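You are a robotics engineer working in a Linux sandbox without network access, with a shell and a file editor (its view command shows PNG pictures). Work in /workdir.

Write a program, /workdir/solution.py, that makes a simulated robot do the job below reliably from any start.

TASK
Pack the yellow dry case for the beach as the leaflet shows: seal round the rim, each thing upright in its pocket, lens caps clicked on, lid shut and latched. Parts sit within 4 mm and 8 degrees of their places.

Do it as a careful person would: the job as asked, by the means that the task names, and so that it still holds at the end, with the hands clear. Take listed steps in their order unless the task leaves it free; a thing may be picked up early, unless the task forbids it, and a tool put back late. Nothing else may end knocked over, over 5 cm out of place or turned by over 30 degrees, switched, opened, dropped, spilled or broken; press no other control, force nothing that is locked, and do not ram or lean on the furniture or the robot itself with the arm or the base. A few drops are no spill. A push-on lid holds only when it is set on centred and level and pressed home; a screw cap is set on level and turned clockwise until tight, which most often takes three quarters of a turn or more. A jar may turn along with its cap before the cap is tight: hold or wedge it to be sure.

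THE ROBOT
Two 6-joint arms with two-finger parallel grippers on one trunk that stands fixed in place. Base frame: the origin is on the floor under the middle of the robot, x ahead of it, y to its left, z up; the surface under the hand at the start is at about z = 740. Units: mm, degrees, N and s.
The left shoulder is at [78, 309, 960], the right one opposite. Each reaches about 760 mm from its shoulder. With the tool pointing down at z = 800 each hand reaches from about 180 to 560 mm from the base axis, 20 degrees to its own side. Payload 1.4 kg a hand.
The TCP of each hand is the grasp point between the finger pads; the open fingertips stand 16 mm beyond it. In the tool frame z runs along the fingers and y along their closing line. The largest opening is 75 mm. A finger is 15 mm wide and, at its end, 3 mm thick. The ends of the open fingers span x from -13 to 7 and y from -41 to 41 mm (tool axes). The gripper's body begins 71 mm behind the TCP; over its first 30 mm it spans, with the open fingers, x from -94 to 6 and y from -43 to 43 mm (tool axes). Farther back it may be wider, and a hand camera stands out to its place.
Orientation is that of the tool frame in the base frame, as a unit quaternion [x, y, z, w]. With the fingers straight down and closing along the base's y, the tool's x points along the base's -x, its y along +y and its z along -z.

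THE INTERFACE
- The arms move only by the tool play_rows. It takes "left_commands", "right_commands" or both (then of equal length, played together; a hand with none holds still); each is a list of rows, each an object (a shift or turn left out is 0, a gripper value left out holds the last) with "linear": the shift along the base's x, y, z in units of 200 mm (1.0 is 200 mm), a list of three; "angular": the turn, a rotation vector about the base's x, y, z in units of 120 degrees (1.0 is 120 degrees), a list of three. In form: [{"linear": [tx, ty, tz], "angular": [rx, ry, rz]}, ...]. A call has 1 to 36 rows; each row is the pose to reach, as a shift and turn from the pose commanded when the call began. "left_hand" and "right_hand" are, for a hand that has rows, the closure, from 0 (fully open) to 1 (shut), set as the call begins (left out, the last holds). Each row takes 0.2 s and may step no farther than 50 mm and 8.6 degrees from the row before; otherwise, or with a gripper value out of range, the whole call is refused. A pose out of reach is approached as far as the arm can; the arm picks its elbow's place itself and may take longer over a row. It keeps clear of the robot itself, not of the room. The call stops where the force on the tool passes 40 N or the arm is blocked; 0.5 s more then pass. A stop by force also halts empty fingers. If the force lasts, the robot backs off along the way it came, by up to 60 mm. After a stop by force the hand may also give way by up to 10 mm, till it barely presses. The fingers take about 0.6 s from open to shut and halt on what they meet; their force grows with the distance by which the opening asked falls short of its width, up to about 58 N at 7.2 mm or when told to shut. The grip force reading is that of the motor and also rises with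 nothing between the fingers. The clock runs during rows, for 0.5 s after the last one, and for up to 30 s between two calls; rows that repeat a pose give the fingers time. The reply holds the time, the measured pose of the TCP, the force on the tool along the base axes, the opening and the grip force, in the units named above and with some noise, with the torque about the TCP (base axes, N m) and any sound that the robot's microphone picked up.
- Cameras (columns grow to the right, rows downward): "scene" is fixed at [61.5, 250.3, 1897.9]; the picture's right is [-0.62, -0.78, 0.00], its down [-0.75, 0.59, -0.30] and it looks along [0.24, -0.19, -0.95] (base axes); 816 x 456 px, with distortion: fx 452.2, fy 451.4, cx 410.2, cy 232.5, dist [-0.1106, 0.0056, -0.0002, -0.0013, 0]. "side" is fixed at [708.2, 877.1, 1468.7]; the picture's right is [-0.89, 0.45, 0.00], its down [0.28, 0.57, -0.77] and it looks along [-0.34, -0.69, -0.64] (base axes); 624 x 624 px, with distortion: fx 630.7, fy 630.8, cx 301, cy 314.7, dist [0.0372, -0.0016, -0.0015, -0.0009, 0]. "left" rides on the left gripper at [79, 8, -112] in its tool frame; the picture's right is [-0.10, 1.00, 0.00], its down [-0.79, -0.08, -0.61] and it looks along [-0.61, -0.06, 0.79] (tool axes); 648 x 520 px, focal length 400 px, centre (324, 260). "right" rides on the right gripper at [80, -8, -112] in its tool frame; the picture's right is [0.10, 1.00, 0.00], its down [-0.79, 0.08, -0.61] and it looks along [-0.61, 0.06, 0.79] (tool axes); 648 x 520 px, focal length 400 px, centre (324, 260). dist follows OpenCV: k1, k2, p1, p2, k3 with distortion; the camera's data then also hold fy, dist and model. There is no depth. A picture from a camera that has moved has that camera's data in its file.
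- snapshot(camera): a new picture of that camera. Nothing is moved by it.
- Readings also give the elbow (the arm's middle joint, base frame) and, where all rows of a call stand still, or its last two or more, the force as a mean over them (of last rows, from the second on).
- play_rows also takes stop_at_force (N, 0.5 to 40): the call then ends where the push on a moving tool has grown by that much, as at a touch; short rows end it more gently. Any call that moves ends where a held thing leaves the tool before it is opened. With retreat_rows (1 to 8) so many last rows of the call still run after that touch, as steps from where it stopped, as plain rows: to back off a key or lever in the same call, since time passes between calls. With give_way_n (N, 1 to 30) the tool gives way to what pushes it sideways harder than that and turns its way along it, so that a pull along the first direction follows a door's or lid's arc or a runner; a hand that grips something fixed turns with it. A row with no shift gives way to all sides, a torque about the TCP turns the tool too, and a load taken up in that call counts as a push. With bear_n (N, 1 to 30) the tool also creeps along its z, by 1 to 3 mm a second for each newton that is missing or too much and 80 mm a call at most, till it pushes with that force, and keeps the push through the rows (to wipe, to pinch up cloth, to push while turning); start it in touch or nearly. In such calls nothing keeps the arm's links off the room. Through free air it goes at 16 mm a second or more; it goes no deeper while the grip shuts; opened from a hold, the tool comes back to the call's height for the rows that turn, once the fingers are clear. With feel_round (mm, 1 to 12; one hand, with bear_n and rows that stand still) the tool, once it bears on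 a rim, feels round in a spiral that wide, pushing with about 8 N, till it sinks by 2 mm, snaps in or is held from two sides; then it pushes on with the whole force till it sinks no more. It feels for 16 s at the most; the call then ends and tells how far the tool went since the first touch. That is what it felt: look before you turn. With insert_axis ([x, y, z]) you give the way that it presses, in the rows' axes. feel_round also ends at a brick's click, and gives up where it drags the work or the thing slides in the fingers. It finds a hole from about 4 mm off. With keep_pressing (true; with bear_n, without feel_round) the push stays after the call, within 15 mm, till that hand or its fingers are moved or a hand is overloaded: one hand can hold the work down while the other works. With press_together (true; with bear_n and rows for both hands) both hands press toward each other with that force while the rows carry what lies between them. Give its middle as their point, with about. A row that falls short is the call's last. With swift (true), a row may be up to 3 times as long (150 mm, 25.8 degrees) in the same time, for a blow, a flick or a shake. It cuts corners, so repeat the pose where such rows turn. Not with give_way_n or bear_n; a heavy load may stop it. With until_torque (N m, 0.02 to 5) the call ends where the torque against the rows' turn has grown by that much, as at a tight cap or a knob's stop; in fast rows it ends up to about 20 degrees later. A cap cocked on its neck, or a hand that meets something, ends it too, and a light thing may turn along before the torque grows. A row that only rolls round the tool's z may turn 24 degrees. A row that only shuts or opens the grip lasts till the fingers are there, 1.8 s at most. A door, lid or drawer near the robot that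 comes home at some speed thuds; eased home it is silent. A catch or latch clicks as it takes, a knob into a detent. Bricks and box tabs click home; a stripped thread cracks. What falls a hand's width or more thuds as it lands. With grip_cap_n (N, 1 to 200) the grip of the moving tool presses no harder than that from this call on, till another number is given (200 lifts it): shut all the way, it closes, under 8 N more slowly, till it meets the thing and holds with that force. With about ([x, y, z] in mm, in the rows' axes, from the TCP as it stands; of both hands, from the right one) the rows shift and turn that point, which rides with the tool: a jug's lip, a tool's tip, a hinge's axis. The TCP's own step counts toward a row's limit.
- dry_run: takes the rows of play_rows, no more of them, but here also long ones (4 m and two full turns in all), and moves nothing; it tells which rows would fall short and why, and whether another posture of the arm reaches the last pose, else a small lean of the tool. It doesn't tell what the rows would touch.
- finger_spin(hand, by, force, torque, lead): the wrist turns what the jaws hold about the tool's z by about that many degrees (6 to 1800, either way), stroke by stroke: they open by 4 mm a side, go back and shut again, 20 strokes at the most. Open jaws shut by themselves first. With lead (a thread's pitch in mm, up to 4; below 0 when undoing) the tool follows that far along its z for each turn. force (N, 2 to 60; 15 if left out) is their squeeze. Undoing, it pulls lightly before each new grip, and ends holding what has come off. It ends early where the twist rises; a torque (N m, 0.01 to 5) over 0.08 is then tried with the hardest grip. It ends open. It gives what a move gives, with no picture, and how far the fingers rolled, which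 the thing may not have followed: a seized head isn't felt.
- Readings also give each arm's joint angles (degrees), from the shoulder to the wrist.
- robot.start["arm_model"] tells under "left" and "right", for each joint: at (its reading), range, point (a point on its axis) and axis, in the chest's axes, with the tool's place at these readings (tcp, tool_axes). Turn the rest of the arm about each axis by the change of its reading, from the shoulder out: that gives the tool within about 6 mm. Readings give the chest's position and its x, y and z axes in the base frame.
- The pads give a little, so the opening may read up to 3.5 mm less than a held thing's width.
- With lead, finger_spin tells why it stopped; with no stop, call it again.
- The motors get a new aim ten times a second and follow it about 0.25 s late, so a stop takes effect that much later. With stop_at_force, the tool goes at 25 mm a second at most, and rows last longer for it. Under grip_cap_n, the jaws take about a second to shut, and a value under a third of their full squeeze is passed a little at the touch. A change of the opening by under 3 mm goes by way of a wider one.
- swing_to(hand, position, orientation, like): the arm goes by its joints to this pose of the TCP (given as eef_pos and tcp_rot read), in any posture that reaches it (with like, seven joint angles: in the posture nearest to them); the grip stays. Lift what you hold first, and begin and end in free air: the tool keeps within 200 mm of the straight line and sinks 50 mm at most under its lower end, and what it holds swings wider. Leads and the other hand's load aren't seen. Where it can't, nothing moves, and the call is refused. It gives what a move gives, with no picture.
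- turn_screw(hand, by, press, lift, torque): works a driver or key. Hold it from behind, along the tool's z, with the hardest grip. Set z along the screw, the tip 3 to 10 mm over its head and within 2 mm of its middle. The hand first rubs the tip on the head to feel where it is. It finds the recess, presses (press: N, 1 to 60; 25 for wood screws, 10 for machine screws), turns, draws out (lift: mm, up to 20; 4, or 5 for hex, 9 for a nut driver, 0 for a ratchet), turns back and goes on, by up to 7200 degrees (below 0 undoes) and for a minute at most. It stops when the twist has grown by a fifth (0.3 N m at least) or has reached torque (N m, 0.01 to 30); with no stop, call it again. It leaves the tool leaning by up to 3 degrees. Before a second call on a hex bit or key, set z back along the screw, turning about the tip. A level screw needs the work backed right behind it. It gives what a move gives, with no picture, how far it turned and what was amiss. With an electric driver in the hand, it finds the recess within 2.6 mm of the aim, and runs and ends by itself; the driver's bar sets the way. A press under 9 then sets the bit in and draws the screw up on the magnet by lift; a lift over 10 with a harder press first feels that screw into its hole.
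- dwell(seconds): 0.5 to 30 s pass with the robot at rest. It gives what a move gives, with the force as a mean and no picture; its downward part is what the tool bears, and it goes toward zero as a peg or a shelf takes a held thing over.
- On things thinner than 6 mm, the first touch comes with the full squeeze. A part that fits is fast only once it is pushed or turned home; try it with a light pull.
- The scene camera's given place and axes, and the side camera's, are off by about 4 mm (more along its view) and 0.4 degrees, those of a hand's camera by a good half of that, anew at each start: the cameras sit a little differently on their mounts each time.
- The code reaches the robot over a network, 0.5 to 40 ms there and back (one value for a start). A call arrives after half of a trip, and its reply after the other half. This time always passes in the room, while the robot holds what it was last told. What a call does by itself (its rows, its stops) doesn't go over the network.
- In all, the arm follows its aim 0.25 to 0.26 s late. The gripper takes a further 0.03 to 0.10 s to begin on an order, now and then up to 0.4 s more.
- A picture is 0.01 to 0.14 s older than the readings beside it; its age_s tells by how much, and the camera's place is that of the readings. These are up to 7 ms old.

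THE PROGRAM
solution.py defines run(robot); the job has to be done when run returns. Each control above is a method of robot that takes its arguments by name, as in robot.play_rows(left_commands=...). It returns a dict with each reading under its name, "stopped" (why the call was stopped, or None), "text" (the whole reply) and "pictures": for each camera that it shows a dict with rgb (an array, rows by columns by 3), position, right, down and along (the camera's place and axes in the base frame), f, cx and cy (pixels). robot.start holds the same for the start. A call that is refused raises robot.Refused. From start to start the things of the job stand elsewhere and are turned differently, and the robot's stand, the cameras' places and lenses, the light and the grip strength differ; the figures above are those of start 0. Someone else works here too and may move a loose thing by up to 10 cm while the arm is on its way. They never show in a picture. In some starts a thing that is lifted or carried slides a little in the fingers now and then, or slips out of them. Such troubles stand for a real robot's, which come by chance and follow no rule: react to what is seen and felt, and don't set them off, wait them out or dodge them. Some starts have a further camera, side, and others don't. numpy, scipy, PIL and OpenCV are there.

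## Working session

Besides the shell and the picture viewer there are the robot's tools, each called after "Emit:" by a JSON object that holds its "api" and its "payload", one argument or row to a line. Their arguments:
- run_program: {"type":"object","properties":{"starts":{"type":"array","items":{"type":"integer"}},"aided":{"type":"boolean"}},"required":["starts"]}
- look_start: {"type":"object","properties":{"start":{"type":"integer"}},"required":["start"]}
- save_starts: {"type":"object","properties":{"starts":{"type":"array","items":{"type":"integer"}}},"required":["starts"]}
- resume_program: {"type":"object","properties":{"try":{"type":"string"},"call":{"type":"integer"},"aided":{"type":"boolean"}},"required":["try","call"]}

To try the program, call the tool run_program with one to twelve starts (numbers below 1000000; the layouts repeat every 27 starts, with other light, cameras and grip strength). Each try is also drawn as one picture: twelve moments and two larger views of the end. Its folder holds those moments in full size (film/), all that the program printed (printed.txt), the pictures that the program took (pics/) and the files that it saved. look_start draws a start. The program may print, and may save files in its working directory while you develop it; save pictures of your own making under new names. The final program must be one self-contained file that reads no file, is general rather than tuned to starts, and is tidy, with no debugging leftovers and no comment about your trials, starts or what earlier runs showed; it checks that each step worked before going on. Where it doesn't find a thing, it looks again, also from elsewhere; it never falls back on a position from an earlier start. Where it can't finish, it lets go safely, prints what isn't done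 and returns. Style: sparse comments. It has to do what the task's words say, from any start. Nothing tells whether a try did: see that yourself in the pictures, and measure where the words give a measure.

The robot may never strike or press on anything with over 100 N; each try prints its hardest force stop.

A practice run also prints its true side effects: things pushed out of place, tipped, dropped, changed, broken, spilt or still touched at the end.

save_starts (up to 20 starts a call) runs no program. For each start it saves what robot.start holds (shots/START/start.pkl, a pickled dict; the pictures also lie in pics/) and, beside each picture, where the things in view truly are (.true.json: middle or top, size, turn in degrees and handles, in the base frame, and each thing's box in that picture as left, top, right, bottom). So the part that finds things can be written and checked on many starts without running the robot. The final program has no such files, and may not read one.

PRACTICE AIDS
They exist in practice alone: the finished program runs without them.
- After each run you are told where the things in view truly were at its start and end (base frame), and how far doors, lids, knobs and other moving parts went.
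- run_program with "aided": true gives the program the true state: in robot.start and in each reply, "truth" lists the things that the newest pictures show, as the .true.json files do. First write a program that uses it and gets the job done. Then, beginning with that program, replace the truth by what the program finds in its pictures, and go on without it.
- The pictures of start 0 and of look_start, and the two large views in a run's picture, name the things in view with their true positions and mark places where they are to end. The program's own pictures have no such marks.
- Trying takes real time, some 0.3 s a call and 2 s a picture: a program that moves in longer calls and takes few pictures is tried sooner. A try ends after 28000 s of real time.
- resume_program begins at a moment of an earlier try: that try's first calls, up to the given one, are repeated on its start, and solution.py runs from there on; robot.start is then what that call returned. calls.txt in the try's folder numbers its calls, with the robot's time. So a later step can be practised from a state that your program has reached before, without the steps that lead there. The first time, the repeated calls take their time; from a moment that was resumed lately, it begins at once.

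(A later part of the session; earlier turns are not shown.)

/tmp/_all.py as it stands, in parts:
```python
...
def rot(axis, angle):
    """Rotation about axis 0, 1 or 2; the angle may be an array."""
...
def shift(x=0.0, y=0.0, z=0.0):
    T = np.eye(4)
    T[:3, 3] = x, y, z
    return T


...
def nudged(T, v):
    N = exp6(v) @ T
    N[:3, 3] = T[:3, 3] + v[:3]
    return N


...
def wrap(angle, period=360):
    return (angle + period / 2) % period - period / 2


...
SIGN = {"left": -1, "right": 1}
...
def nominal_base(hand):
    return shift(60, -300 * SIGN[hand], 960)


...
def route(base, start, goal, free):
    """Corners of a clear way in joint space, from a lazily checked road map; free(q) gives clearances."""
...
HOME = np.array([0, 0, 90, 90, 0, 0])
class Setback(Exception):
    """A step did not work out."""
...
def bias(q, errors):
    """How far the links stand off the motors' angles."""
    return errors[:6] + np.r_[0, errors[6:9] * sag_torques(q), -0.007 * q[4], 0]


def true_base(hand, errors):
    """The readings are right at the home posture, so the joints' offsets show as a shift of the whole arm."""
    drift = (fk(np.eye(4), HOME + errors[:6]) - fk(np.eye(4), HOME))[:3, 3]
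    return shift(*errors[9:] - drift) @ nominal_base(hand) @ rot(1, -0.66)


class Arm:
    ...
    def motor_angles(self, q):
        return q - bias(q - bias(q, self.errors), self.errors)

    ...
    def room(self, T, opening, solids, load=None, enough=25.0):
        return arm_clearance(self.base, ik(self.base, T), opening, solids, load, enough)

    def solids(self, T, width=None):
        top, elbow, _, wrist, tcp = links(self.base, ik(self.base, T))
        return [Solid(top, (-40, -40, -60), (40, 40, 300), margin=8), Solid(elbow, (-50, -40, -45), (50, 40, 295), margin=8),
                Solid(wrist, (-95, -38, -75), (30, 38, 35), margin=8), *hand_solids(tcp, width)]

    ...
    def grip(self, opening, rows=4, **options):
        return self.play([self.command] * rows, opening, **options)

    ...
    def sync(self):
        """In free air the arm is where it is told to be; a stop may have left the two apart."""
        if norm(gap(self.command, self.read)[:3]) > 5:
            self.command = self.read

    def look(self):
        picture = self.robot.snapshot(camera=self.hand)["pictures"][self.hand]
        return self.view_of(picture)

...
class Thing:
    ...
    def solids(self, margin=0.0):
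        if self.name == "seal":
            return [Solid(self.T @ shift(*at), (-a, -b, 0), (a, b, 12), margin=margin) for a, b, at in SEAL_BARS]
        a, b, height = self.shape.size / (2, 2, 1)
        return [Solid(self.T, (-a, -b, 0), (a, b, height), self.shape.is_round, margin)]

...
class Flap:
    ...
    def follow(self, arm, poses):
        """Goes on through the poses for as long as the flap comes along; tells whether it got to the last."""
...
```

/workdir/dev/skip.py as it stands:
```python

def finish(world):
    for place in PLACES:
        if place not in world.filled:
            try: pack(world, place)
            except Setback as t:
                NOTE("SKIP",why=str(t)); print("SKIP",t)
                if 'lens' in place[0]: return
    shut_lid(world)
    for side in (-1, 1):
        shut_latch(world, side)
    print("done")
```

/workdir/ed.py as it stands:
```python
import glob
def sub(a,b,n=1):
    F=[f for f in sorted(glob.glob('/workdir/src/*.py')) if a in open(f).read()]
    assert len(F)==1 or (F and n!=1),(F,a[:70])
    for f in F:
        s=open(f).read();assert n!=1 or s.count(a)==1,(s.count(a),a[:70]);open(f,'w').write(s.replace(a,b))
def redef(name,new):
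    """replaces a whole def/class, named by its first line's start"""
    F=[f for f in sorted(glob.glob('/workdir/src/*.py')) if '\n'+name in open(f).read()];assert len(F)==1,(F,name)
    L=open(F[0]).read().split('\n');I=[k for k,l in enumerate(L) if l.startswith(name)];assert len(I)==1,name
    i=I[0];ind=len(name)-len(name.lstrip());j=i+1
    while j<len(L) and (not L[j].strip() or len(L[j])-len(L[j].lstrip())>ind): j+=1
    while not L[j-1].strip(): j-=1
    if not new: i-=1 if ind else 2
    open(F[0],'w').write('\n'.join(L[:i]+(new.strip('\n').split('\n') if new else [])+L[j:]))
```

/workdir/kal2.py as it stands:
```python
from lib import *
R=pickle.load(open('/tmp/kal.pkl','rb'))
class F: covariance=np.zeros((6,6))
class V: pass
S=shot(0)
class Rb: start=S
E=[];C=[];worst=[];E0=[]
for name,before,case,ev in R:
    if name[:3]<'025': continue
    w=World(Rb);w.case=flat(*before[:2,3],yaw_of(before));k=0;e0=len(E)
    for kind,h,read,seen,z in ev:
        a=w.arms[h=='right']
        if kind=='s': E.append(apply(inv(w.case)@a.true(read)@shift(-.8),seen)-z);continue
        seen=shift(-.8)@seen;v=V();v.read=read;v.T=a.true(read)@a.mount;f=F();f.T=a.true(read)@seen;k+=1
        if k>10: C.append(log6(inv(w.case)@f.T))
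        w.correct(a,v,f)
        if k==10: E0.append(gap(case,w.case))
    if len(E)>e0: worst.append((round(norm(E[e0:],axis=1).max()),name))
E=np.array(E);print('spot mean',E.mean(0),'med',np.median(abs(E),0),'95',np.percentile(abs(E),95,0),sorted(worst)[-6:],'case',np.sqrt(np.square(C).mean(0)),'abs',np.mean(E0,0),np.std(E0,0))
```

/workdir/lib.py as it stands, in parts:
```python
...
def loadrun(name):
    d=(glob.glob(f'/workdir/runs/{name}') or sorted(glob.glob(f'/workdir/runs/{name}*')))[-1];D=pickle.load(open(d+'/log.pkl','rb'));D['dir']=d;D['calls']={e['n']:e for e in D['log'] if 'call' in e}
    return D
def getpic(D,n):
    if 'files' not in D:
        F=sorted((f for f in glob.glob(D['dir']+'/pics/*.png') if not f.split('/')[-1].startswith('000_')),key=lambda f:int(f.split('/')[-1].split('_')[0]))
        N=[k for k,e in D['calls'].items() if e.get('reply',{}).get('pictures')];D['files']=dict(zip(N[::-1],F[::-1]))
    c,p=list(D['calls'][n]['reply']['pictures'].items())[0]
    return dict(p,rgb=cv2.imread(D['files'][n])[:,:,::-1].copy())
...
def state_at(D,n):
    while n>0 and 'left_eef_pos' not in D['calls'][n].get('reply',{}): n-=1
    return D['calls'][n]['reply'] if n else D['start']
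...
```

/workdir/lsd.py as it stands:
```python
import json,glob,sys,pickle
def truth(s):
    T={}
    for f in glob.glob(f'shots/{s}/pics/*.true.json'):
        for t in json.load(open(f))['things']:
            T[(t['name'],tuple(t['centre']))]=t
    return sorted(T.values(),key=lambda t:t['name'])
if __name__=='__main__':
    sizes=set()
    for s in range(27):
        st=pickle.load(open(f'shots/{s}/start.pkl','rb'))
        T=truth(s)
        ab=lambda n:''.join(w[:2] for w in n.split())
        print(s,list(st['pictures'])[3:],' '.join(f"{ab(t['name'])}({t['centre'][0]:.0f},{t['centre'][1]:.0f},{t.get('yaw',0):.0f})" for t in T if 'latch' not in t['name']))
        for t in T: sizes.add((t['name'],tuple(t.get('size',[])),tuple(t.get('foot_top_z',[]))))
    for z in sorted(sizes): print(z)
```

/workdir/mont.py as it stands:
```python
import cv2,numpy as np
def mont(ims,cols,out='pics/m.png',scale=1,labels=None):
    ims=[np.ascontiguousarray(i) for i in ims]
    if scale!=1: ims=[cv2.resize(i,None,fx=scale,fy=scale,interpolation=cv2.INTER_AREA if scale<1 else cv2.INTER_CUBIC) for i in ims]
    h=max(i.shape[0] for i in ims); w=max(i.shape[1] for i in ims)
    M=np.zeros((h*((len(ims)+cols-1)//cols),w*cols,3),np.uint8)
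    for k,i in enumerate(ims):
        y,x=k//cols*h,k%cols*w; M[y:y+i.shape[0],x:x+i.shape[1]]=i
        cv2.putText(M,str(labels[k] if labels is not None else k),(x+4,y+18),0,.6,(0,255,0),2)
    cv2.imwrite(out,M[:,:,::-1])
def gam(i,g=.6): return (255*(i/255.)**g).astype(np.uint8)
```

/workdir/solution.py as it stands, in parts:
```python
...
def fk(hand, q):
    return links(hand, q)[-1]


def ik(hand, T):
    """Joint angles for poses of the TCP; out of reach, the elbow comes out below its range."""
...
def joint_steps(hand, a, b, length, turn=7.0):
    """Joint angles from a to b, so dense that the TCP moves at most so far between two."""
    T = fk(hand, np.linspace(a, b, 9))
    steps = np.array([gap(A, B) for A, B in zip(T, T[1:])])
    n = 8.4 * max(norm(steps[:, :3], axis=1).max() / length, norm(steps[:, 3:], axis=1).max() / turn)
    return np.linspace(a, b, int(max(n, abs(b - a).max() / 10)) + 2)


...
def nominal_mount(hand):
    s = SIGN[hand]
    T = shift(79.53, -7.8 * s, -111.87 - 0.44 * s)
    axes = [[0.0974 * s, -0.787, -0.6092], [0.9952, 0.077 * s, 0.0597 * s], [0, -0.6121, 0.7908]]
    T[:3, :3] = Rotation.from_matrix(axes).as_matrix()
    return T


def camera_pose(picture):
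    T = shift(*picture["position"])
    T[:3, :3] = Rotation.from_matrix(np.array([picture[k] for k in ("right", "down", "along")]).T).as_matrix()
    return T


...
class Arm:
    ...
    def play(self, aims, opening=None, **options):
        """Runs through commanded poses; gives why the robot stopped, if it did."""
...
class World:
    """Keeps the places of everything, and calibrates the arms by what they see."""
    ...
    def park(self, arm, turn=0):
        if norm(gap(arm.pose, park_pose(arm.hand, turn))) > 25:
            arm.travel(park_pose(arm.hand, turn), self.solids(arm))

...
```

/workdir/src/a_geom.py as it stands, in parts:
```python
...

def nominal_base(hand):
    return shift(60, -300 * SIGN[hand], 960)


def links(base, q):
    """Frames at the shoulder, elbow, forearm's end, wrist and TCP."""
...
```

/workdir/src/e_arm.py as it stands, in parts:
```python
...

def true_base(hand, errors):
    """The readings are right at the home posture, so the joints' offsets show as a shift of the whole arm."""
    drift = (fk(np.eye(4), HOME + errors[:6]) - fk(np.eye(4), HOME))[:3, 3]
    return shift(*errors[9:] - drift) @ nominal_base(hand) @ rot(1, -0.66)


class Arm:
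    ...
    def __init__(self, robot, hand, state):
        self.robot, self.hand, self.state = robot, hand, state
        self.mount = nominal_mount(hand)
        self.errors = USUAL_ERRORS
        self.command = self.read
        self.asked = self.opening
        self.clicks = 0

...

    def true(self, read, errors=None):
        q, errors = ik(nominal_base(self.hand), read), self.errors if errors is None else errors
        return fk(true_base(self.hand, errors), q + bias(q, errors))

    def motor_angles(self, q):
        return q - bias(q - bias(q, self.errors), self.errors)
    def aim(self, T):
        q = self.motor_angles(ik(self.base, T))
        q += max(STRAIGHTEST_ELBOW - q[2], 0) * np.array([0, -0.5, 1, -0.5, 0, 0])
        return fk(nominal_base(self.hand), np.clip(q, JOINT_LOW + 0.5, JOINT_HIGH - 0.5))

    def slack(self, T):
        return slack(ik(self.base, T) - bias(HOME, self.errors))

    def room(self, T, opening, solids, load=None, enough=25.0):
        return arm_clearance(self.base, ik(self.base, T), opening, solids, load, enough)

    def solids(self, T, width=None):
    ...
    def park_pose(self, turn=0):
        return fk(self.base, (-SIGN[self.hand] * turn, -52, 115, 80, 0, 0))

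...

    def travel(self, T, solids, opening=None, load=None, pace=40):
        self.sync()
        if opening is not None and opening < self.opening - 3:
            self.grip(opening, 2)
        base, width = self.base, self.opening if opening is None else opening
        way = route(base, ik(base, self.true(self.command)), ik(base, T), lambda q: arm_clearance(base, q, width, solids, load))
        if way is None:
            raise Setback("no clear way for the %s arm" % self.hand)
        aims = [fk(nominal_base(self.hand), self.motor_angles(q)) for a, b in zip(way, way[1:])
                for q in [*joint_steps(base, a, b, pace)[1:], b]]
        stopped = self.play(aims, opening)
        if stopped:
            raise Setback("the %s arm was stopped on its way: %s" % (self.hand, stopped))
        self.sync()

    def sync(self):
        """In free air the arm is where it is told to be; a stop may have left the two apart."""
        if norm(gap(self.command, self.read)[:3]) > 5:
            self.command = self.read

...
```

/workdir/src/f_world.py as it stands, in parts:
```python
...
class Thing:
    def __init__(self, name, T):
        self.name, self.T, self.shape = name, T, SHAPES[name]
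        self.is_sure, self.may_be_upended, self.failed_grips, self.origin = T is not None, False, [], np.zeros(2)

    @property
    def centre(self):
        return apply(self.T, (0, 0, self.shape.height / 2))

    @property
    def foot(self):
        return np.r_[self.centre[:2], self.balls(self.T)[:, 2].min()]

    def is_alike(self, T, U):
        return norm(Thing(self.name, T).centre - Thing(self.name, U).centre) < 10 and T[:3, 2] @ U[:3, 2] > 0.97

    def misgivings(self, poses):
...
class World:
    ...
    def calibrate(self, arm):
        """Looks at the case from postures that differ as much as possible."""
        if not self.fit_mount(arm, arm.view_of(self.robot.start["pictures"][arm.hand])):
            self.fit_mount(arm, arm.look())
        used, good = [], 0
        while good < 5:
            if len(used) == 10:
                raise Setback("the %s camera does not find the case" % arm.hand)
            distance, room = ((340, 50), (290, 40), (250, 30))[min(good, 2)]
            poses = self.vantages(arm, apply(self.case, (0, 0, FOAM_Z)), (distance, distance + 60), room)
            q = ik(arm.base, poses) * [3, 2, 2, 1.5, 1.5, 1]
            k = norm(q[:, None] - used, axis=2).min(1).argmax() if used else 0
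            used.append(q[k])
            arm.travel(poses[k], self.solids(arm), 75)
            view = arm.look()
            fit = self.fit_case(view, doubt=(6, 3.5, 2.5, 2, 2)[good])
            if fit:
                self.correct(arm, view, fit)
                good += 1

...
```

View /workdir/pics/m.png

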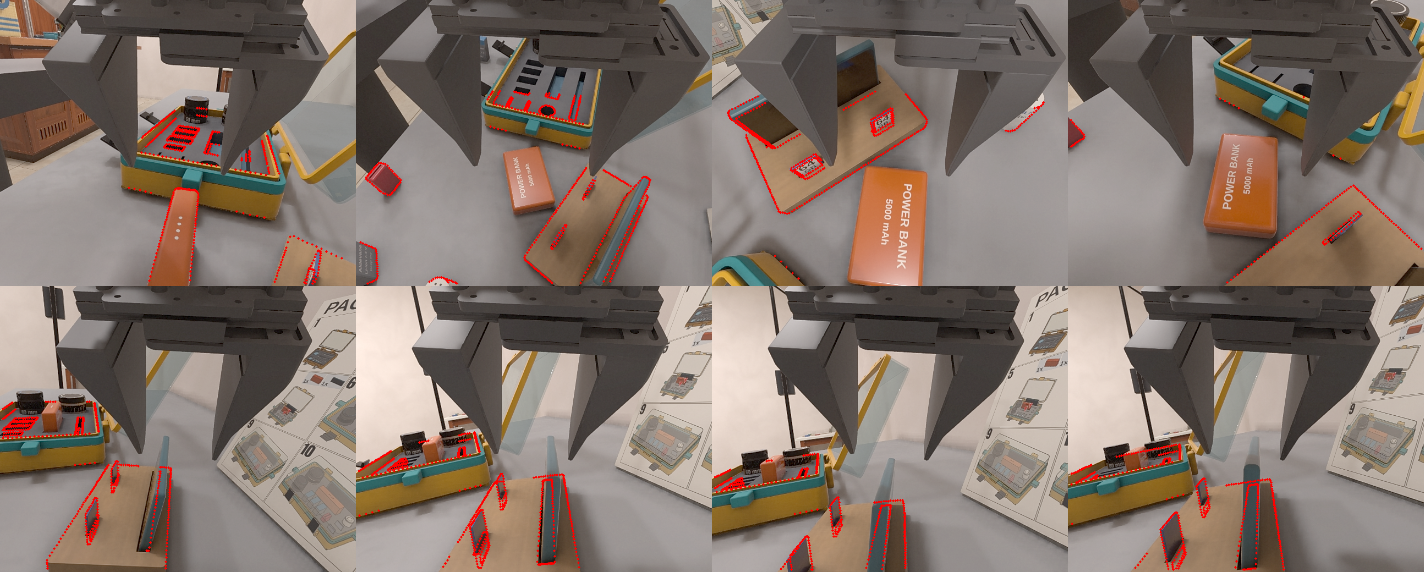

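```bash
cd /workdir; export OMP_NUM_THREADS=1; cat > dev/e8.py <<'E'

def main(robot):
    w=World(robot);a=w.arms[1];a.errors=np.zeros(12);B=nominal_base('right');w.park(w.arms[0])
    def go(q,ease):
        q0=ik(B,a.command);S=joint_steps(B,q0,np.array(q,float),40)
        if ease:
            n=len(S)+2;v=np.minimum(np.minimum(np.arange(1,n+1)/2,np.arange(n,0,-1)/6),1);S=q0+(S[-1]-q0)*(v.cumsum()/v.sum())[:,None]
        else: S=S[1:]
        a.play([fk(B,x) for x in [*S,S[-1]]])
    for ease in (0,1):
      for q in ((17,25,75,55,20,-70),(0,40,52,62,40,-57)):
        go((-46,-52,115,70,0,0),1);go(q,ease)
        for k in range(4):
            p=robot.snapshot(camera='right')['pictures']['right'];print(robot.n,ease,p['age_s'],(ik(B,camera_pose(p)@inv(nominal_mount('right')))-q).round(2))
            _tm.sleep((.1,.2,1,0)[k])
E
cat src/*.py dev/rec.py dev/e8.py > solution.py
```

```text
(no output)
```

Emit:
{"api": "run_program", "payload": {
  "starts": [5],
  "aided": true
}}

```text
start 5: the program ran to its end; ended at 46 s after 25 calls; force stops 0; side effects: none; picture: runs/029_start5/film.png
truly, at the start (base frame, mm): dry case middle [468.0, 100.0, 766.0], turned -90.0 degrees; wide lens middle [309.0, 238.0, 767.0], turned 27.0 degrees; macro lens middle [340.0, 532.0, 771.0], turned 90.0 degrees; spare phone middle [601.0, -167.0, 779.0], turned -111.0 degrees; camera card middle [568.0, -112.0, 762.0], turned -111.0 degrees; camera card middle [540.0, -187.0, 762.0], turned -111.0 degrees; orange power bank middle [475.0, -132.0, 769.0], turned -83.0 degrees; spare battery middle [336.0, -274.0, 766.0], turned -139.0 degrees; spare battery middle [285.0, 158.0, 766.0], turned 92.0 degrees; spare battery middle [526.0, -341.0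, 766.0], turned -147.0 degrees; pocket card reader middle [298.0, -180.0, 763.0], turned 179.0 degrees; silica gel canister middle [438.0, -273.0, 763.0], turned -104.0 degrees; case seal middle [571.0, 443.0, 746.0], turned 33.0 degrees; large lens cap middle [307.0, 633.0, 746.0], turned 161.0 degrees; small lens cap middle [302.0, -2.0, 746.0], turned -17.0 degrees; left dry case latch middle [342.0, 168.0, 769.0], turned to 65.0 degrees (shut 0.0, open 65.0)
truly, at the end (base frame, mm): dry case middle [468.0, 100.0, 766.0], turned -90.0 degrees; wide lens middle [309.0, 238.0, 767.0], turned 27.0 degrees; macro lens middle [340.0, 532.0, 771.0], turned 90.0 degrees; spare phone middle [601.0, -167.0, 779.0], turned -111.0 degrees; camera card middle [568.0, -112.0, 762.0], turned -111.0 degrees; camera card middle [540.0, -187.0, 762.0], turned -111.0 degrees; orange power bank middle [475.0, -132.0, 769.0], turned -83.0 degrees; spare battery middle [336.0, -274.0, 766.0], turned -139.0 degrees; spare battery middle [285.0, 158.0, 766.0], turned 92.0 degrees; spare battery middle [526.0, -341.0, 766.0], turned -147.0 degrees; pocket card reader middle [298.0, -180.0, 763.0], turned 179.0 degrees; silica gel canister middle [438.0, -273.0, 763.0], turned -104.0 degrees; case seal middle [571.0, 443.0, 746.0], turned 33.0 degrees; large lens cap middle [307.0, 633.0, 746.0], turned 161.0 degrees; small lens cap middle [302.0, -2.0, 746.0], turned -17.0 degrees; slotted block middle [576.0, -158.0, 749.0], turned -111.0 degrees
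truly, parts that move: left dry case latch turns from 0 (shut) to 65 (open) degrees: 65 at the start, 65 to 65 on the way, 65 at the end
4 0 0.02 [-0.2 -0.2  0.2 -0.5 -0.1  0.1]
5 0 0.03 [-0.1 -0.3  0.2 -0.5 -0.1  0.1]
6 0 0.016 [-0.1 -0.3  0.2 -0.5 -0.1  0.1]
7 0 0.034 [-0.1 -0.3  0.2 -0.5 -0.1  0.1]
10 0 0.018 [ 0.1 -0.5  1.1 -1.3 -0.1  0.1]
11 0 0.038 [ 0.1 -0.5  1.1 -0.9 -0.1  0.1]
12 0 0.024 [ 0.  -0.5  1.1 -0.7 -0.1  0.1]
13 0 0.019 [ 0.1 -0.5  0.8 -0.6 -0.1  0.1]
16 1 0.015 [ 0.1 -0.4  0.3 -0.2 -0.1  0.3]
17 1 0.045 [ 0.1 -0.4  0.3 -0.2 -0.1  0.3]
18 1 0.041 [ 0.1 -0.3  0.3 -0.2 -0.1  0.3]
19 1 0.016 [ 0.1 -0.3  0.3 -0.2 -0.1  0.3]
22 1 0.032 [ 0.1  0.6 -0.6  0.  -0.5  0.2]
23 1 0.018 [ 0.1  0.6 -0.6  0.  -0.5  0.2]
24 1 0.028 [ 0.1  0.6 -0.6  0.1 -0.5  0.2]
25 1 0.046 [ 0.1  0.6 -0.9  0.  -0.5  0.2]
```

```bash
cd /workdir; export OMP_NUM_THREADS=1; python3 - <<'E'
from lib import *
D=loadrun('029_start5')
for n in (4,10,16,22):
    I=[cv2.cvtColor(getpic(D,n+k)['rgb'],cv2.COLOR_RGB2GRAY)[:220].astype(np.float32) for k in range(4)]
    print(n,[np.round(cv2.phaseCorrelate(I[3],I[k])[0],1).tolist() for k in range(3)])
D=loadrun('028_start5');B=nominal_base('right')
def rd(r,h='right'):
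    T=shift(*r[h+'_eef_pos']);T[:3,:3]=Rotation.from_quat(r[h+'_tcp_rot']).as_matrix();return T
for n in (198,274,281,308):
    e=D['calls'][n];R=e['args']['right_commands'];v=lambda r:np.r_[np.multiply(r['linear'],200),np.multiply(r['angular'],120)]
    c=nudged(rd(e['reply']),-v(R[-1]));print(n,len(R),round(e['reply']['t']-state_at(D,n-1)['t'],1),[ik(B,nudged(c,v(r))).round().astype(int).tolist() for r in R[-4:]],D['calls'][n+1]['reply']['pictures']['right']['age_s'],e['reply']['text'].split('\n')[-1][:200])
E
```

```text
4 [[-0.0, 0.5], [-0.0, 0.5], [-0.0, 0.5]]
10 [[-0.6, 5.2], [0.5, 0.4], [0.3, 1.4]]
16 [[0.1, 0.5], [0.1, 0.5], [0.1, 0.5]]
22 [[-14.5, 37.6], [8.8, 0.7], [-5.8, 14.1]]
198 24 5.4 [[12, 24, 95, 42, 24, -70], [15, 27, 94, 40, 26, -73], [17, 31, 93, 39, 27, -76], [17, 31, 93, 39, 27, -76]] 0.044 chest axes: [[1.0, 0.0, 0.0], [0.0, 1.0, 0.0], [0.0, 0.0, 1.0]]
274 20 4.5 [[-4, 33, 76, 41, 25, -51], [-2, 38, 74, 39, 27, -54], [1, 43, 72, 37, 28, -57], [1, 43, 72, 37, 28, -57]] 0.018 stops so far: 1, the hardest at 40 N
281 22 5.0 [[-4, 44, 63, 49, 37, -53], [-2, 49, 60, 48, 40, -56], [0, 54, 58, 47, 42, -59], [0, 54, 58, 47, 42, -59]] 0.043 stops so far: 1, the hardest at 40 N
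308 22 4.9 [[-4, 47, 58, 48, 42, -51], [-2, 52, 55, 46, 44, -54], [0, 57, 52, 45, 47, -57], [0, 57, 52, 45, 47, -57]] 0.035 stops so far: 1, the hardest at 40 N
```

```bash
cd /workdir; export OMP_NUM_THREADS=1; python3 - <<'E'
from lib import *
D=loadrun('029_start5')
ims=[cv2.resize(gam(getpic(D,n)['rgb'])[::-1,::-1],None,fx=.5,fy=.5) for n in (10,11,12,13,22,23,24,25)]
cv2.imwrite('pics/m.png',np.vstack([np.hstack(ims[:4]),np.hstack(ims[4:8])])[:,:,::-1])
print({k:v for k,v in D['calls'][22]['reply'].items() if k not in('pictures','truth')})
for n in (2,3,8,9,14,15,20,21): r=D['calls'][n]['reply'];print(n,r['t'],r['right_wrist_force'],r['right_torque'],r['right_joint angles'])
E
```

```text
{'stopped': None, 'text': 'taken', 'taken': ''}
2 5.5 [-1.4, -1.4, 2.0] [0.09, 0.03, 0.1] [-46.2, -51.9, 0.0, 115.2, 70.0, 88.8, -1.0]
3 10.2 [-1.5, -1.2, 0.3] [-0.03, -0.03, -0.05] [16.9, 24.7, 0.0, 75.3, 54.5, 70.2, -69.8]
8 16.9 [-2.5, -0.9, 0.1] [-0.02, -0.01, 0.1] [-46.2, -52.1, 0.0, 115.0, 69.9, 89.0, -0.9]
9 21.3 [-9.5, 1.7, -3.7] [-0.07, -0.03, -0.1] [0.1, 39.4, 0.0, 53.2, 60.6, 50.1, -56.8]
14 27.8 [-2.2, -2.1, 3.1] [0.07, 0.1, 0.09] [-47.3, -51.7, 0.0, 114.9, 69.9, 87.6, -2.1]
15 33.1 [-0.7, -0.6, 1.0] [-0.05, 0.0, 0.02] [17.1, 24.6, 0.0, 75.5, 54.7, 70.1, -69.6]
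20 39.8 [-1.4, -2.2, -1.6] [-0.04, 0.0, 0.13] [-45.0, -51.9, 0.0, 114.8, 69.8, 89.9, -0.4]
21 44.7 [-4.6, 0.1, -3.1] [-0.03, 0.02, -0.04] [0.1, 40.5, 0.0, 51.6, 61.9, 50.5, -56.7]
```

View /workdir/pics/m.png

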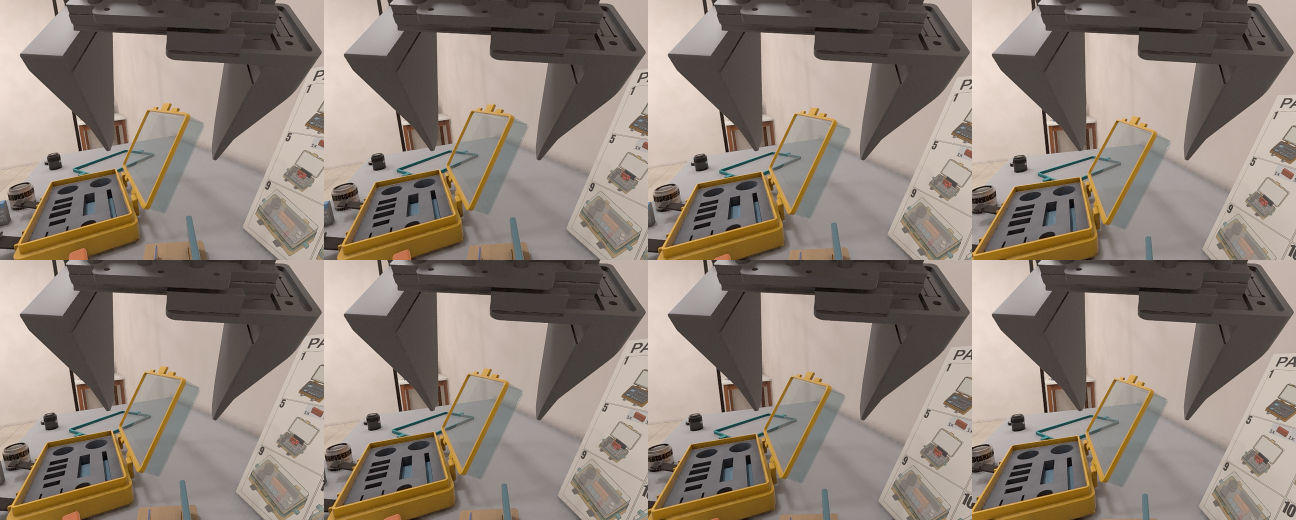

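```bash
cd /workdir; export OMP_NUM_THREADS=1; cat > dev/e8.py <<'E'

def main(robot):
    w=World(robot);a=w.arms[1];a.errors=np.zeros(12);B=nominal_base('right');w.park(w.arms[0])
    def go(q,pace):
        S=joint_steps(B,ik(B,a.command),np.array(q,float),pace)[1:]
        a.play([fk(B,x) for x in [*S,S[-1]]])
    for pace,q0,q in ((40,-46,(0,40,52,62,40,-57)),(25,-46,(0,40,52,62,40,-57)),(40,0,(0,40,52,62,40,-57)),(40,-46,(17,25,93,39,27,-76))):
        go((q0,-52,115,70,0,0),40);robot.dwell(seconds=4);go(q,pace);I=[]
        for k in range(9):
            I.append(cv2.cvtColor(robot.snapshot(camera='right')['pictures']['right']['rgb'],cv2.COLOR_RGB2GRAY)[:230])
            _tm.sleep(.4)
        out=[]
        for A,C in zip(I,I[1:]):
            p=cv2.goodFeaturesToTrack(A,60,.02,8);r=cv2.calcOpticalFlowPyrLK(A,C,p,None,maxLevel=4)[0];out.append(np.median(norm((r-p)[:,0],axis=1)))
        print(pace,q0,np.array(out))
E
cat src/*.py dev/rec.py dev/e8.py > solution.py
```

```text
(no output)
```

Emit:
{"api": "run_program", "payload": {
  "starts": [5],
  "aided": true
}}

```text
start 5: the program ran to its end; ended at 69 s after 49 calls; force stops 0; side effects: none; picture: runs/030_start5/film.png
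truly, at the start (base frame, mm): dry case middle [468.0, 100.0, 766.0], turned -90.0 degrees; wide lens middle [309.0, 238.0, 767.0], turned 27.0 degrees; macro lens middle [340.0, 532.0, 771.0], turned 90.0 degrees; spare phone middle [601.0, -167.0, 779.0], turned -111.0 degrees; camera card middle [568.0, -112.0, 762.0], turned -111.0 degrees; camera card middle [540.0, -187.0, 762.0], turned -111.0 degrees; orange power bank middle [475.0, -132.0, 769.0], turned -83.0 degrees; spare battery middle [336.0, -274.0, 766.0], turned -139.0 degrees; spare battery middle [285.0, 158.0, 766.0], turned 92.0 degrees; spare battery middle [526.0, -341.0, 766.0], turned -147.0 degrees; pocket card reader middle [298.0, -180.0, 763.0], turned 179.0 degrees; silica gel canister middle [438.0, -273.0, 763.0], turned -104.0 degrees; case seal middle [571.0, 443.0, 746.0], turned 33.0 degrees; large lens cap middle [307.0, 633.0, 746.0], turned 161.0 degrees; small lens cap middle [302.0, -2.0, 746.0], turned -17.0 degrees; left dry case latch middle [342.0, 168.0, 769.0], turned to 65.0 degrees (shut 0.0, open 65.0)
truly, at the end (base frame, mm): dry case middle [468.0, 100.0, 766.0], turned -90.0 degrees; wide lens middle [309.0, 238.0, 767.0], turned 27.0 degrees; macro lens middle [340.0, 532.0, 771.0], turned 90.0 degrees; spare phone middle [601.0, -167.0, 779.0], turned -111.0 degrees; camera card middle [568.0, -112.0, 762.0], turned -111.0 degrees; camera card middle [540.0, -187.0, 762.0], turned -111.0 degrees; orange power bank middle [475.0, -132.0, 769.0], turned -83.0 degrees; spare battery middle [336.0, -274.0, 766.0], turned -139.0 degrees; spare battery middle [285.0, 158.0, 766.0], turned 92.0 degrees; spare battery middle [526.0, -341.0, 766.0], turned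 -147.0 degrees; pocket card reader middle [298.0, -180.0, 763.0], turned 179.0 degrees; silica gel canister middle [438.0, -273.0, 763.0], turned -104.0 degrees; case seal middle [571.0, 443.0, 746.0], turned 33.0 degrees; large lens cap middle [307.0, 633.0, 746.0], turned 161.0 degrees; small lens cap middle [302.0, -2.0, 746.0], turned -17.0 degrees; slotted block middle [576.0, -158.0, 749.0], turned -111.0 degrees
truly, parts that move: left dry case latch turns from 0 (shut) to 65 (open) degrees: 65 at the start, 65 to 65 on the way, 65 at the end
40 -46 [17.4 17.8 12.1  0.1  0.1  0.1  0.1  0.1]
25 -46 [0.9 0.1 0.1 0.1 0.1 0.1 0.1 0.2]
40 0 [ 9.5 17.7 18.6  9.1  0.1  0.1  0.1  0.1]
40 -46 [0.2 0.1 0.1 0.1 0.1 0.1 0.1 0.1]
```

```bash
cd /workdir; export OMP_NUM_THREADS=1; python3 - <<'E'
from ed import *
sub("def nominal_base(hand):\n    return shift(60, -300 * SIGN[hand], 960)\n\n\n","")
redef("def true_base(","")
sub("        self.mount = nominal_mount(hand)\n","        self.base, self.mount = shift(60, -300 * SIGN[hand], 960), nominal_mount(hand)\n")
sub('''    @property
    def base(self):
        return true_base(self.hand, self.errors)
''','''    def seeming_base(self, errors):
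        """The readings are right at the home posture, so the joints' offsets show as a shift of the whole arm."""
        drift = (fk(self.base, HOME + errors[:6]) - fk(self.base, HOME))[:3, 3]
        return shift(*errors[9:] - drift) @ self.base @ rot(1, -0.66)
''')
redef("    def true(self",'''
    def true(self, read, errors=None):
        q, errors = ik(self.base, read), self.errors if errors is None else errors
        return fk(self.seeming_base(errors), q + bias(q, errors))
''')
sub("q = self.motor_angles(ik(self.base, T))","q = self.motor_angles(ik(self.seeming_base(self.errors), T))")
sub("return fk(nominal_base(self.hand), np.clip(q,","return fk(self.base, np.clip(q,")
redef("    def slack(self",'''
    def slack(self, T):
        q = ik(self.seeming_base(self.errors), T) - bias(HOME, self.errors)
        q[..., 2] = np.minimum(q[..., 2], ik(self.base, T)[..., 2])
        return slack(q)
''')
sub("return fk(self.base, (-SIGN[self.hand] * turn, -52, 115, 80, 0, 0))","return self.true(fk(self.base, (-SIGN[self.hand] * turn, -52, 115, 80, 0, 0)))")
redef("    def travel(self",'''
    def travel(self, T, solids, opening=None, load=None, pace=40):
        self.sync()
        if opening is not None and opening < self.opening - 3:
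            self.grip(opening, 2)
        base, width = self.seeming_base(self.errors), self.opening if opening is None else opening
        way = route(base, ik(base, self.true(self.command)), ik(base, T), lambda q: self.room(fk(base, q), width, solids, load))
        if way is None:
            raise Setback("no clear way for the %s arm" % self.hand)
        steps = np.vstack([joint_steps(base, a, b, pace) for a, b in zip(way, way[1:])] + [way[-1]])
        # Where the links' true angles draw away from the read ones, the links need time to follow.
        apart = np.clip(wrap(ik(self.base, fk(base, steps)) - steps), -30, 30)
        counts = np.minimum(abs(np.diff(apart, axis=0)).max(1) / 0.8, 9).astype(int) + 2
        stopped = self.play([fk(self.base, self.motor_angles(q)) for a, b, count in zip(steps, steps[1:], counts)
                             for q in np.linspace(a, b, count)[1:]], opening)
        if stopped:
            raise Setback("the %s arm was stopped on its way: %s" % (self.hand, stopped))
        self.sync()
''')
sub("            arm.travel(poses[k], self.solids(arm), 75)\n            view = arm.look()","            arm.travel(poses[k], self.solids(arm), 75, pace=40 if good else 18)\n            view = arm.look()")
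E
grep -n "nominal_base" src/*.py; python3 - < kal2.py; cat feas.py | head -40; cat mkw.py
```

```text
spot mean [ 0.72 -0.8   0.51] med [1.03 1.43 0.92] 95 [4.49 5.28 2.95] [(8, '025_start27'), (9, '027_start25'), (9, '027_start3'), (14, '027_start1'), (31, '027_start5'), (38, '028_start5')] case [1.23 0.96 0.67 0.11 0.13 0.13] abs [-0.04  0.14  0.    0.    0.   -0.  ] [0.82 0.95 0.   0.   0.   0.27]
from mkw import *
for s in map(int,sys.argv[1:]) if sys.argv[1:] else range(27):
    w=world(s);out=[]
    for place in PLACES:
        name=place[0]
        if w.find(name) is None: w.filled.append(place);continue
        t=time.time();ch,th=choose_holds(w,place);t=time.time()-t
        if not ch: out.append(name+' NONE')
        else:
            th=ch[0].thing
            if len(ch)>1 or ch[-1].cost>6:
                out.append(f"{'LID '*bool(ch[0].lid_plan)}{name[:6]} c={ch[-1].cost:.0f} t={t:.0f} skew={norm(gap(ch[0].reach,ch[0].grasp)[3:]):.0f} "+' '.join(f"{h.arm.hand[0]}{180-lean_of(h.grasp):.0f}/{h.width:.0f}" for h in ch))
        w.loose.remove(th);w.filled.append(place)
    if out: print(s,' | '.join(out),flush=True)
from lib import *
import os
def world(s):
    class R: start=shot(s)
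    w=World(R)
    for a in w.arms:
        P=park_pose(a.hand);w.state[a.hand+'_eef_pos']=P[:3,3];w.state[a.hand+'_tcp_rot']=Rotation.from_matrix(P[:3,:3]).as_quat()
    for t in truth(s):
        n=NM.get(t['name'])
        if n=='case': w.case=tT(t)
        elif n and n!='stand': w.loose.append(Thing(n,tT(t)))
        if n=='phone': w.loose.append(Thing('stand',tT(t)@shift(0,-25,-6)))
    LF=[(553,-248,-94),(744,-379,-93),(690,-308,-94),(680,-187,-99),(702,-153,-97),(741,-301,-93),(670,-210,-97),(693,-332,-91),(656,-192,-90),(749,-232,-96),(693,-425,-90),(629,-383,-87),(760,-204,-96),(658,-393,-83),(598,-305,-99),(630,-367,-87),(758,-228,-96),(633,-179,-92),(650,-283,-95),(584,-219,-86),(580,-320,-86),(682,-322,-93),(650,-205,-86),(718,-164,-97),(681,-236,-104),(693,-276,-80),(742,-364,-92)]
    w.front_x=min(t.T[0,3] for t in w.loose);w.leaflet=flat(*LF[s]);w.wall_y=min(-520,min(t.T[1,3] for t in w.loose)-235)
    return w
```

```bash
cd /workdir; export OMP_NUM_THREADS=1; sed -i 's/park_pose(a.hand)/a.park_pose()/; s/P=a.park_pose();/P=fk(a.base,(0,-52,115,80,0,0));/' mkw.py; time python3 - 5 < feas.py; cat src/*.py dev/rec.py dev/skip.py > solution.py
```

```text
real	0m3.707s
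user	0m3.428s
sys	0m0.260s
```

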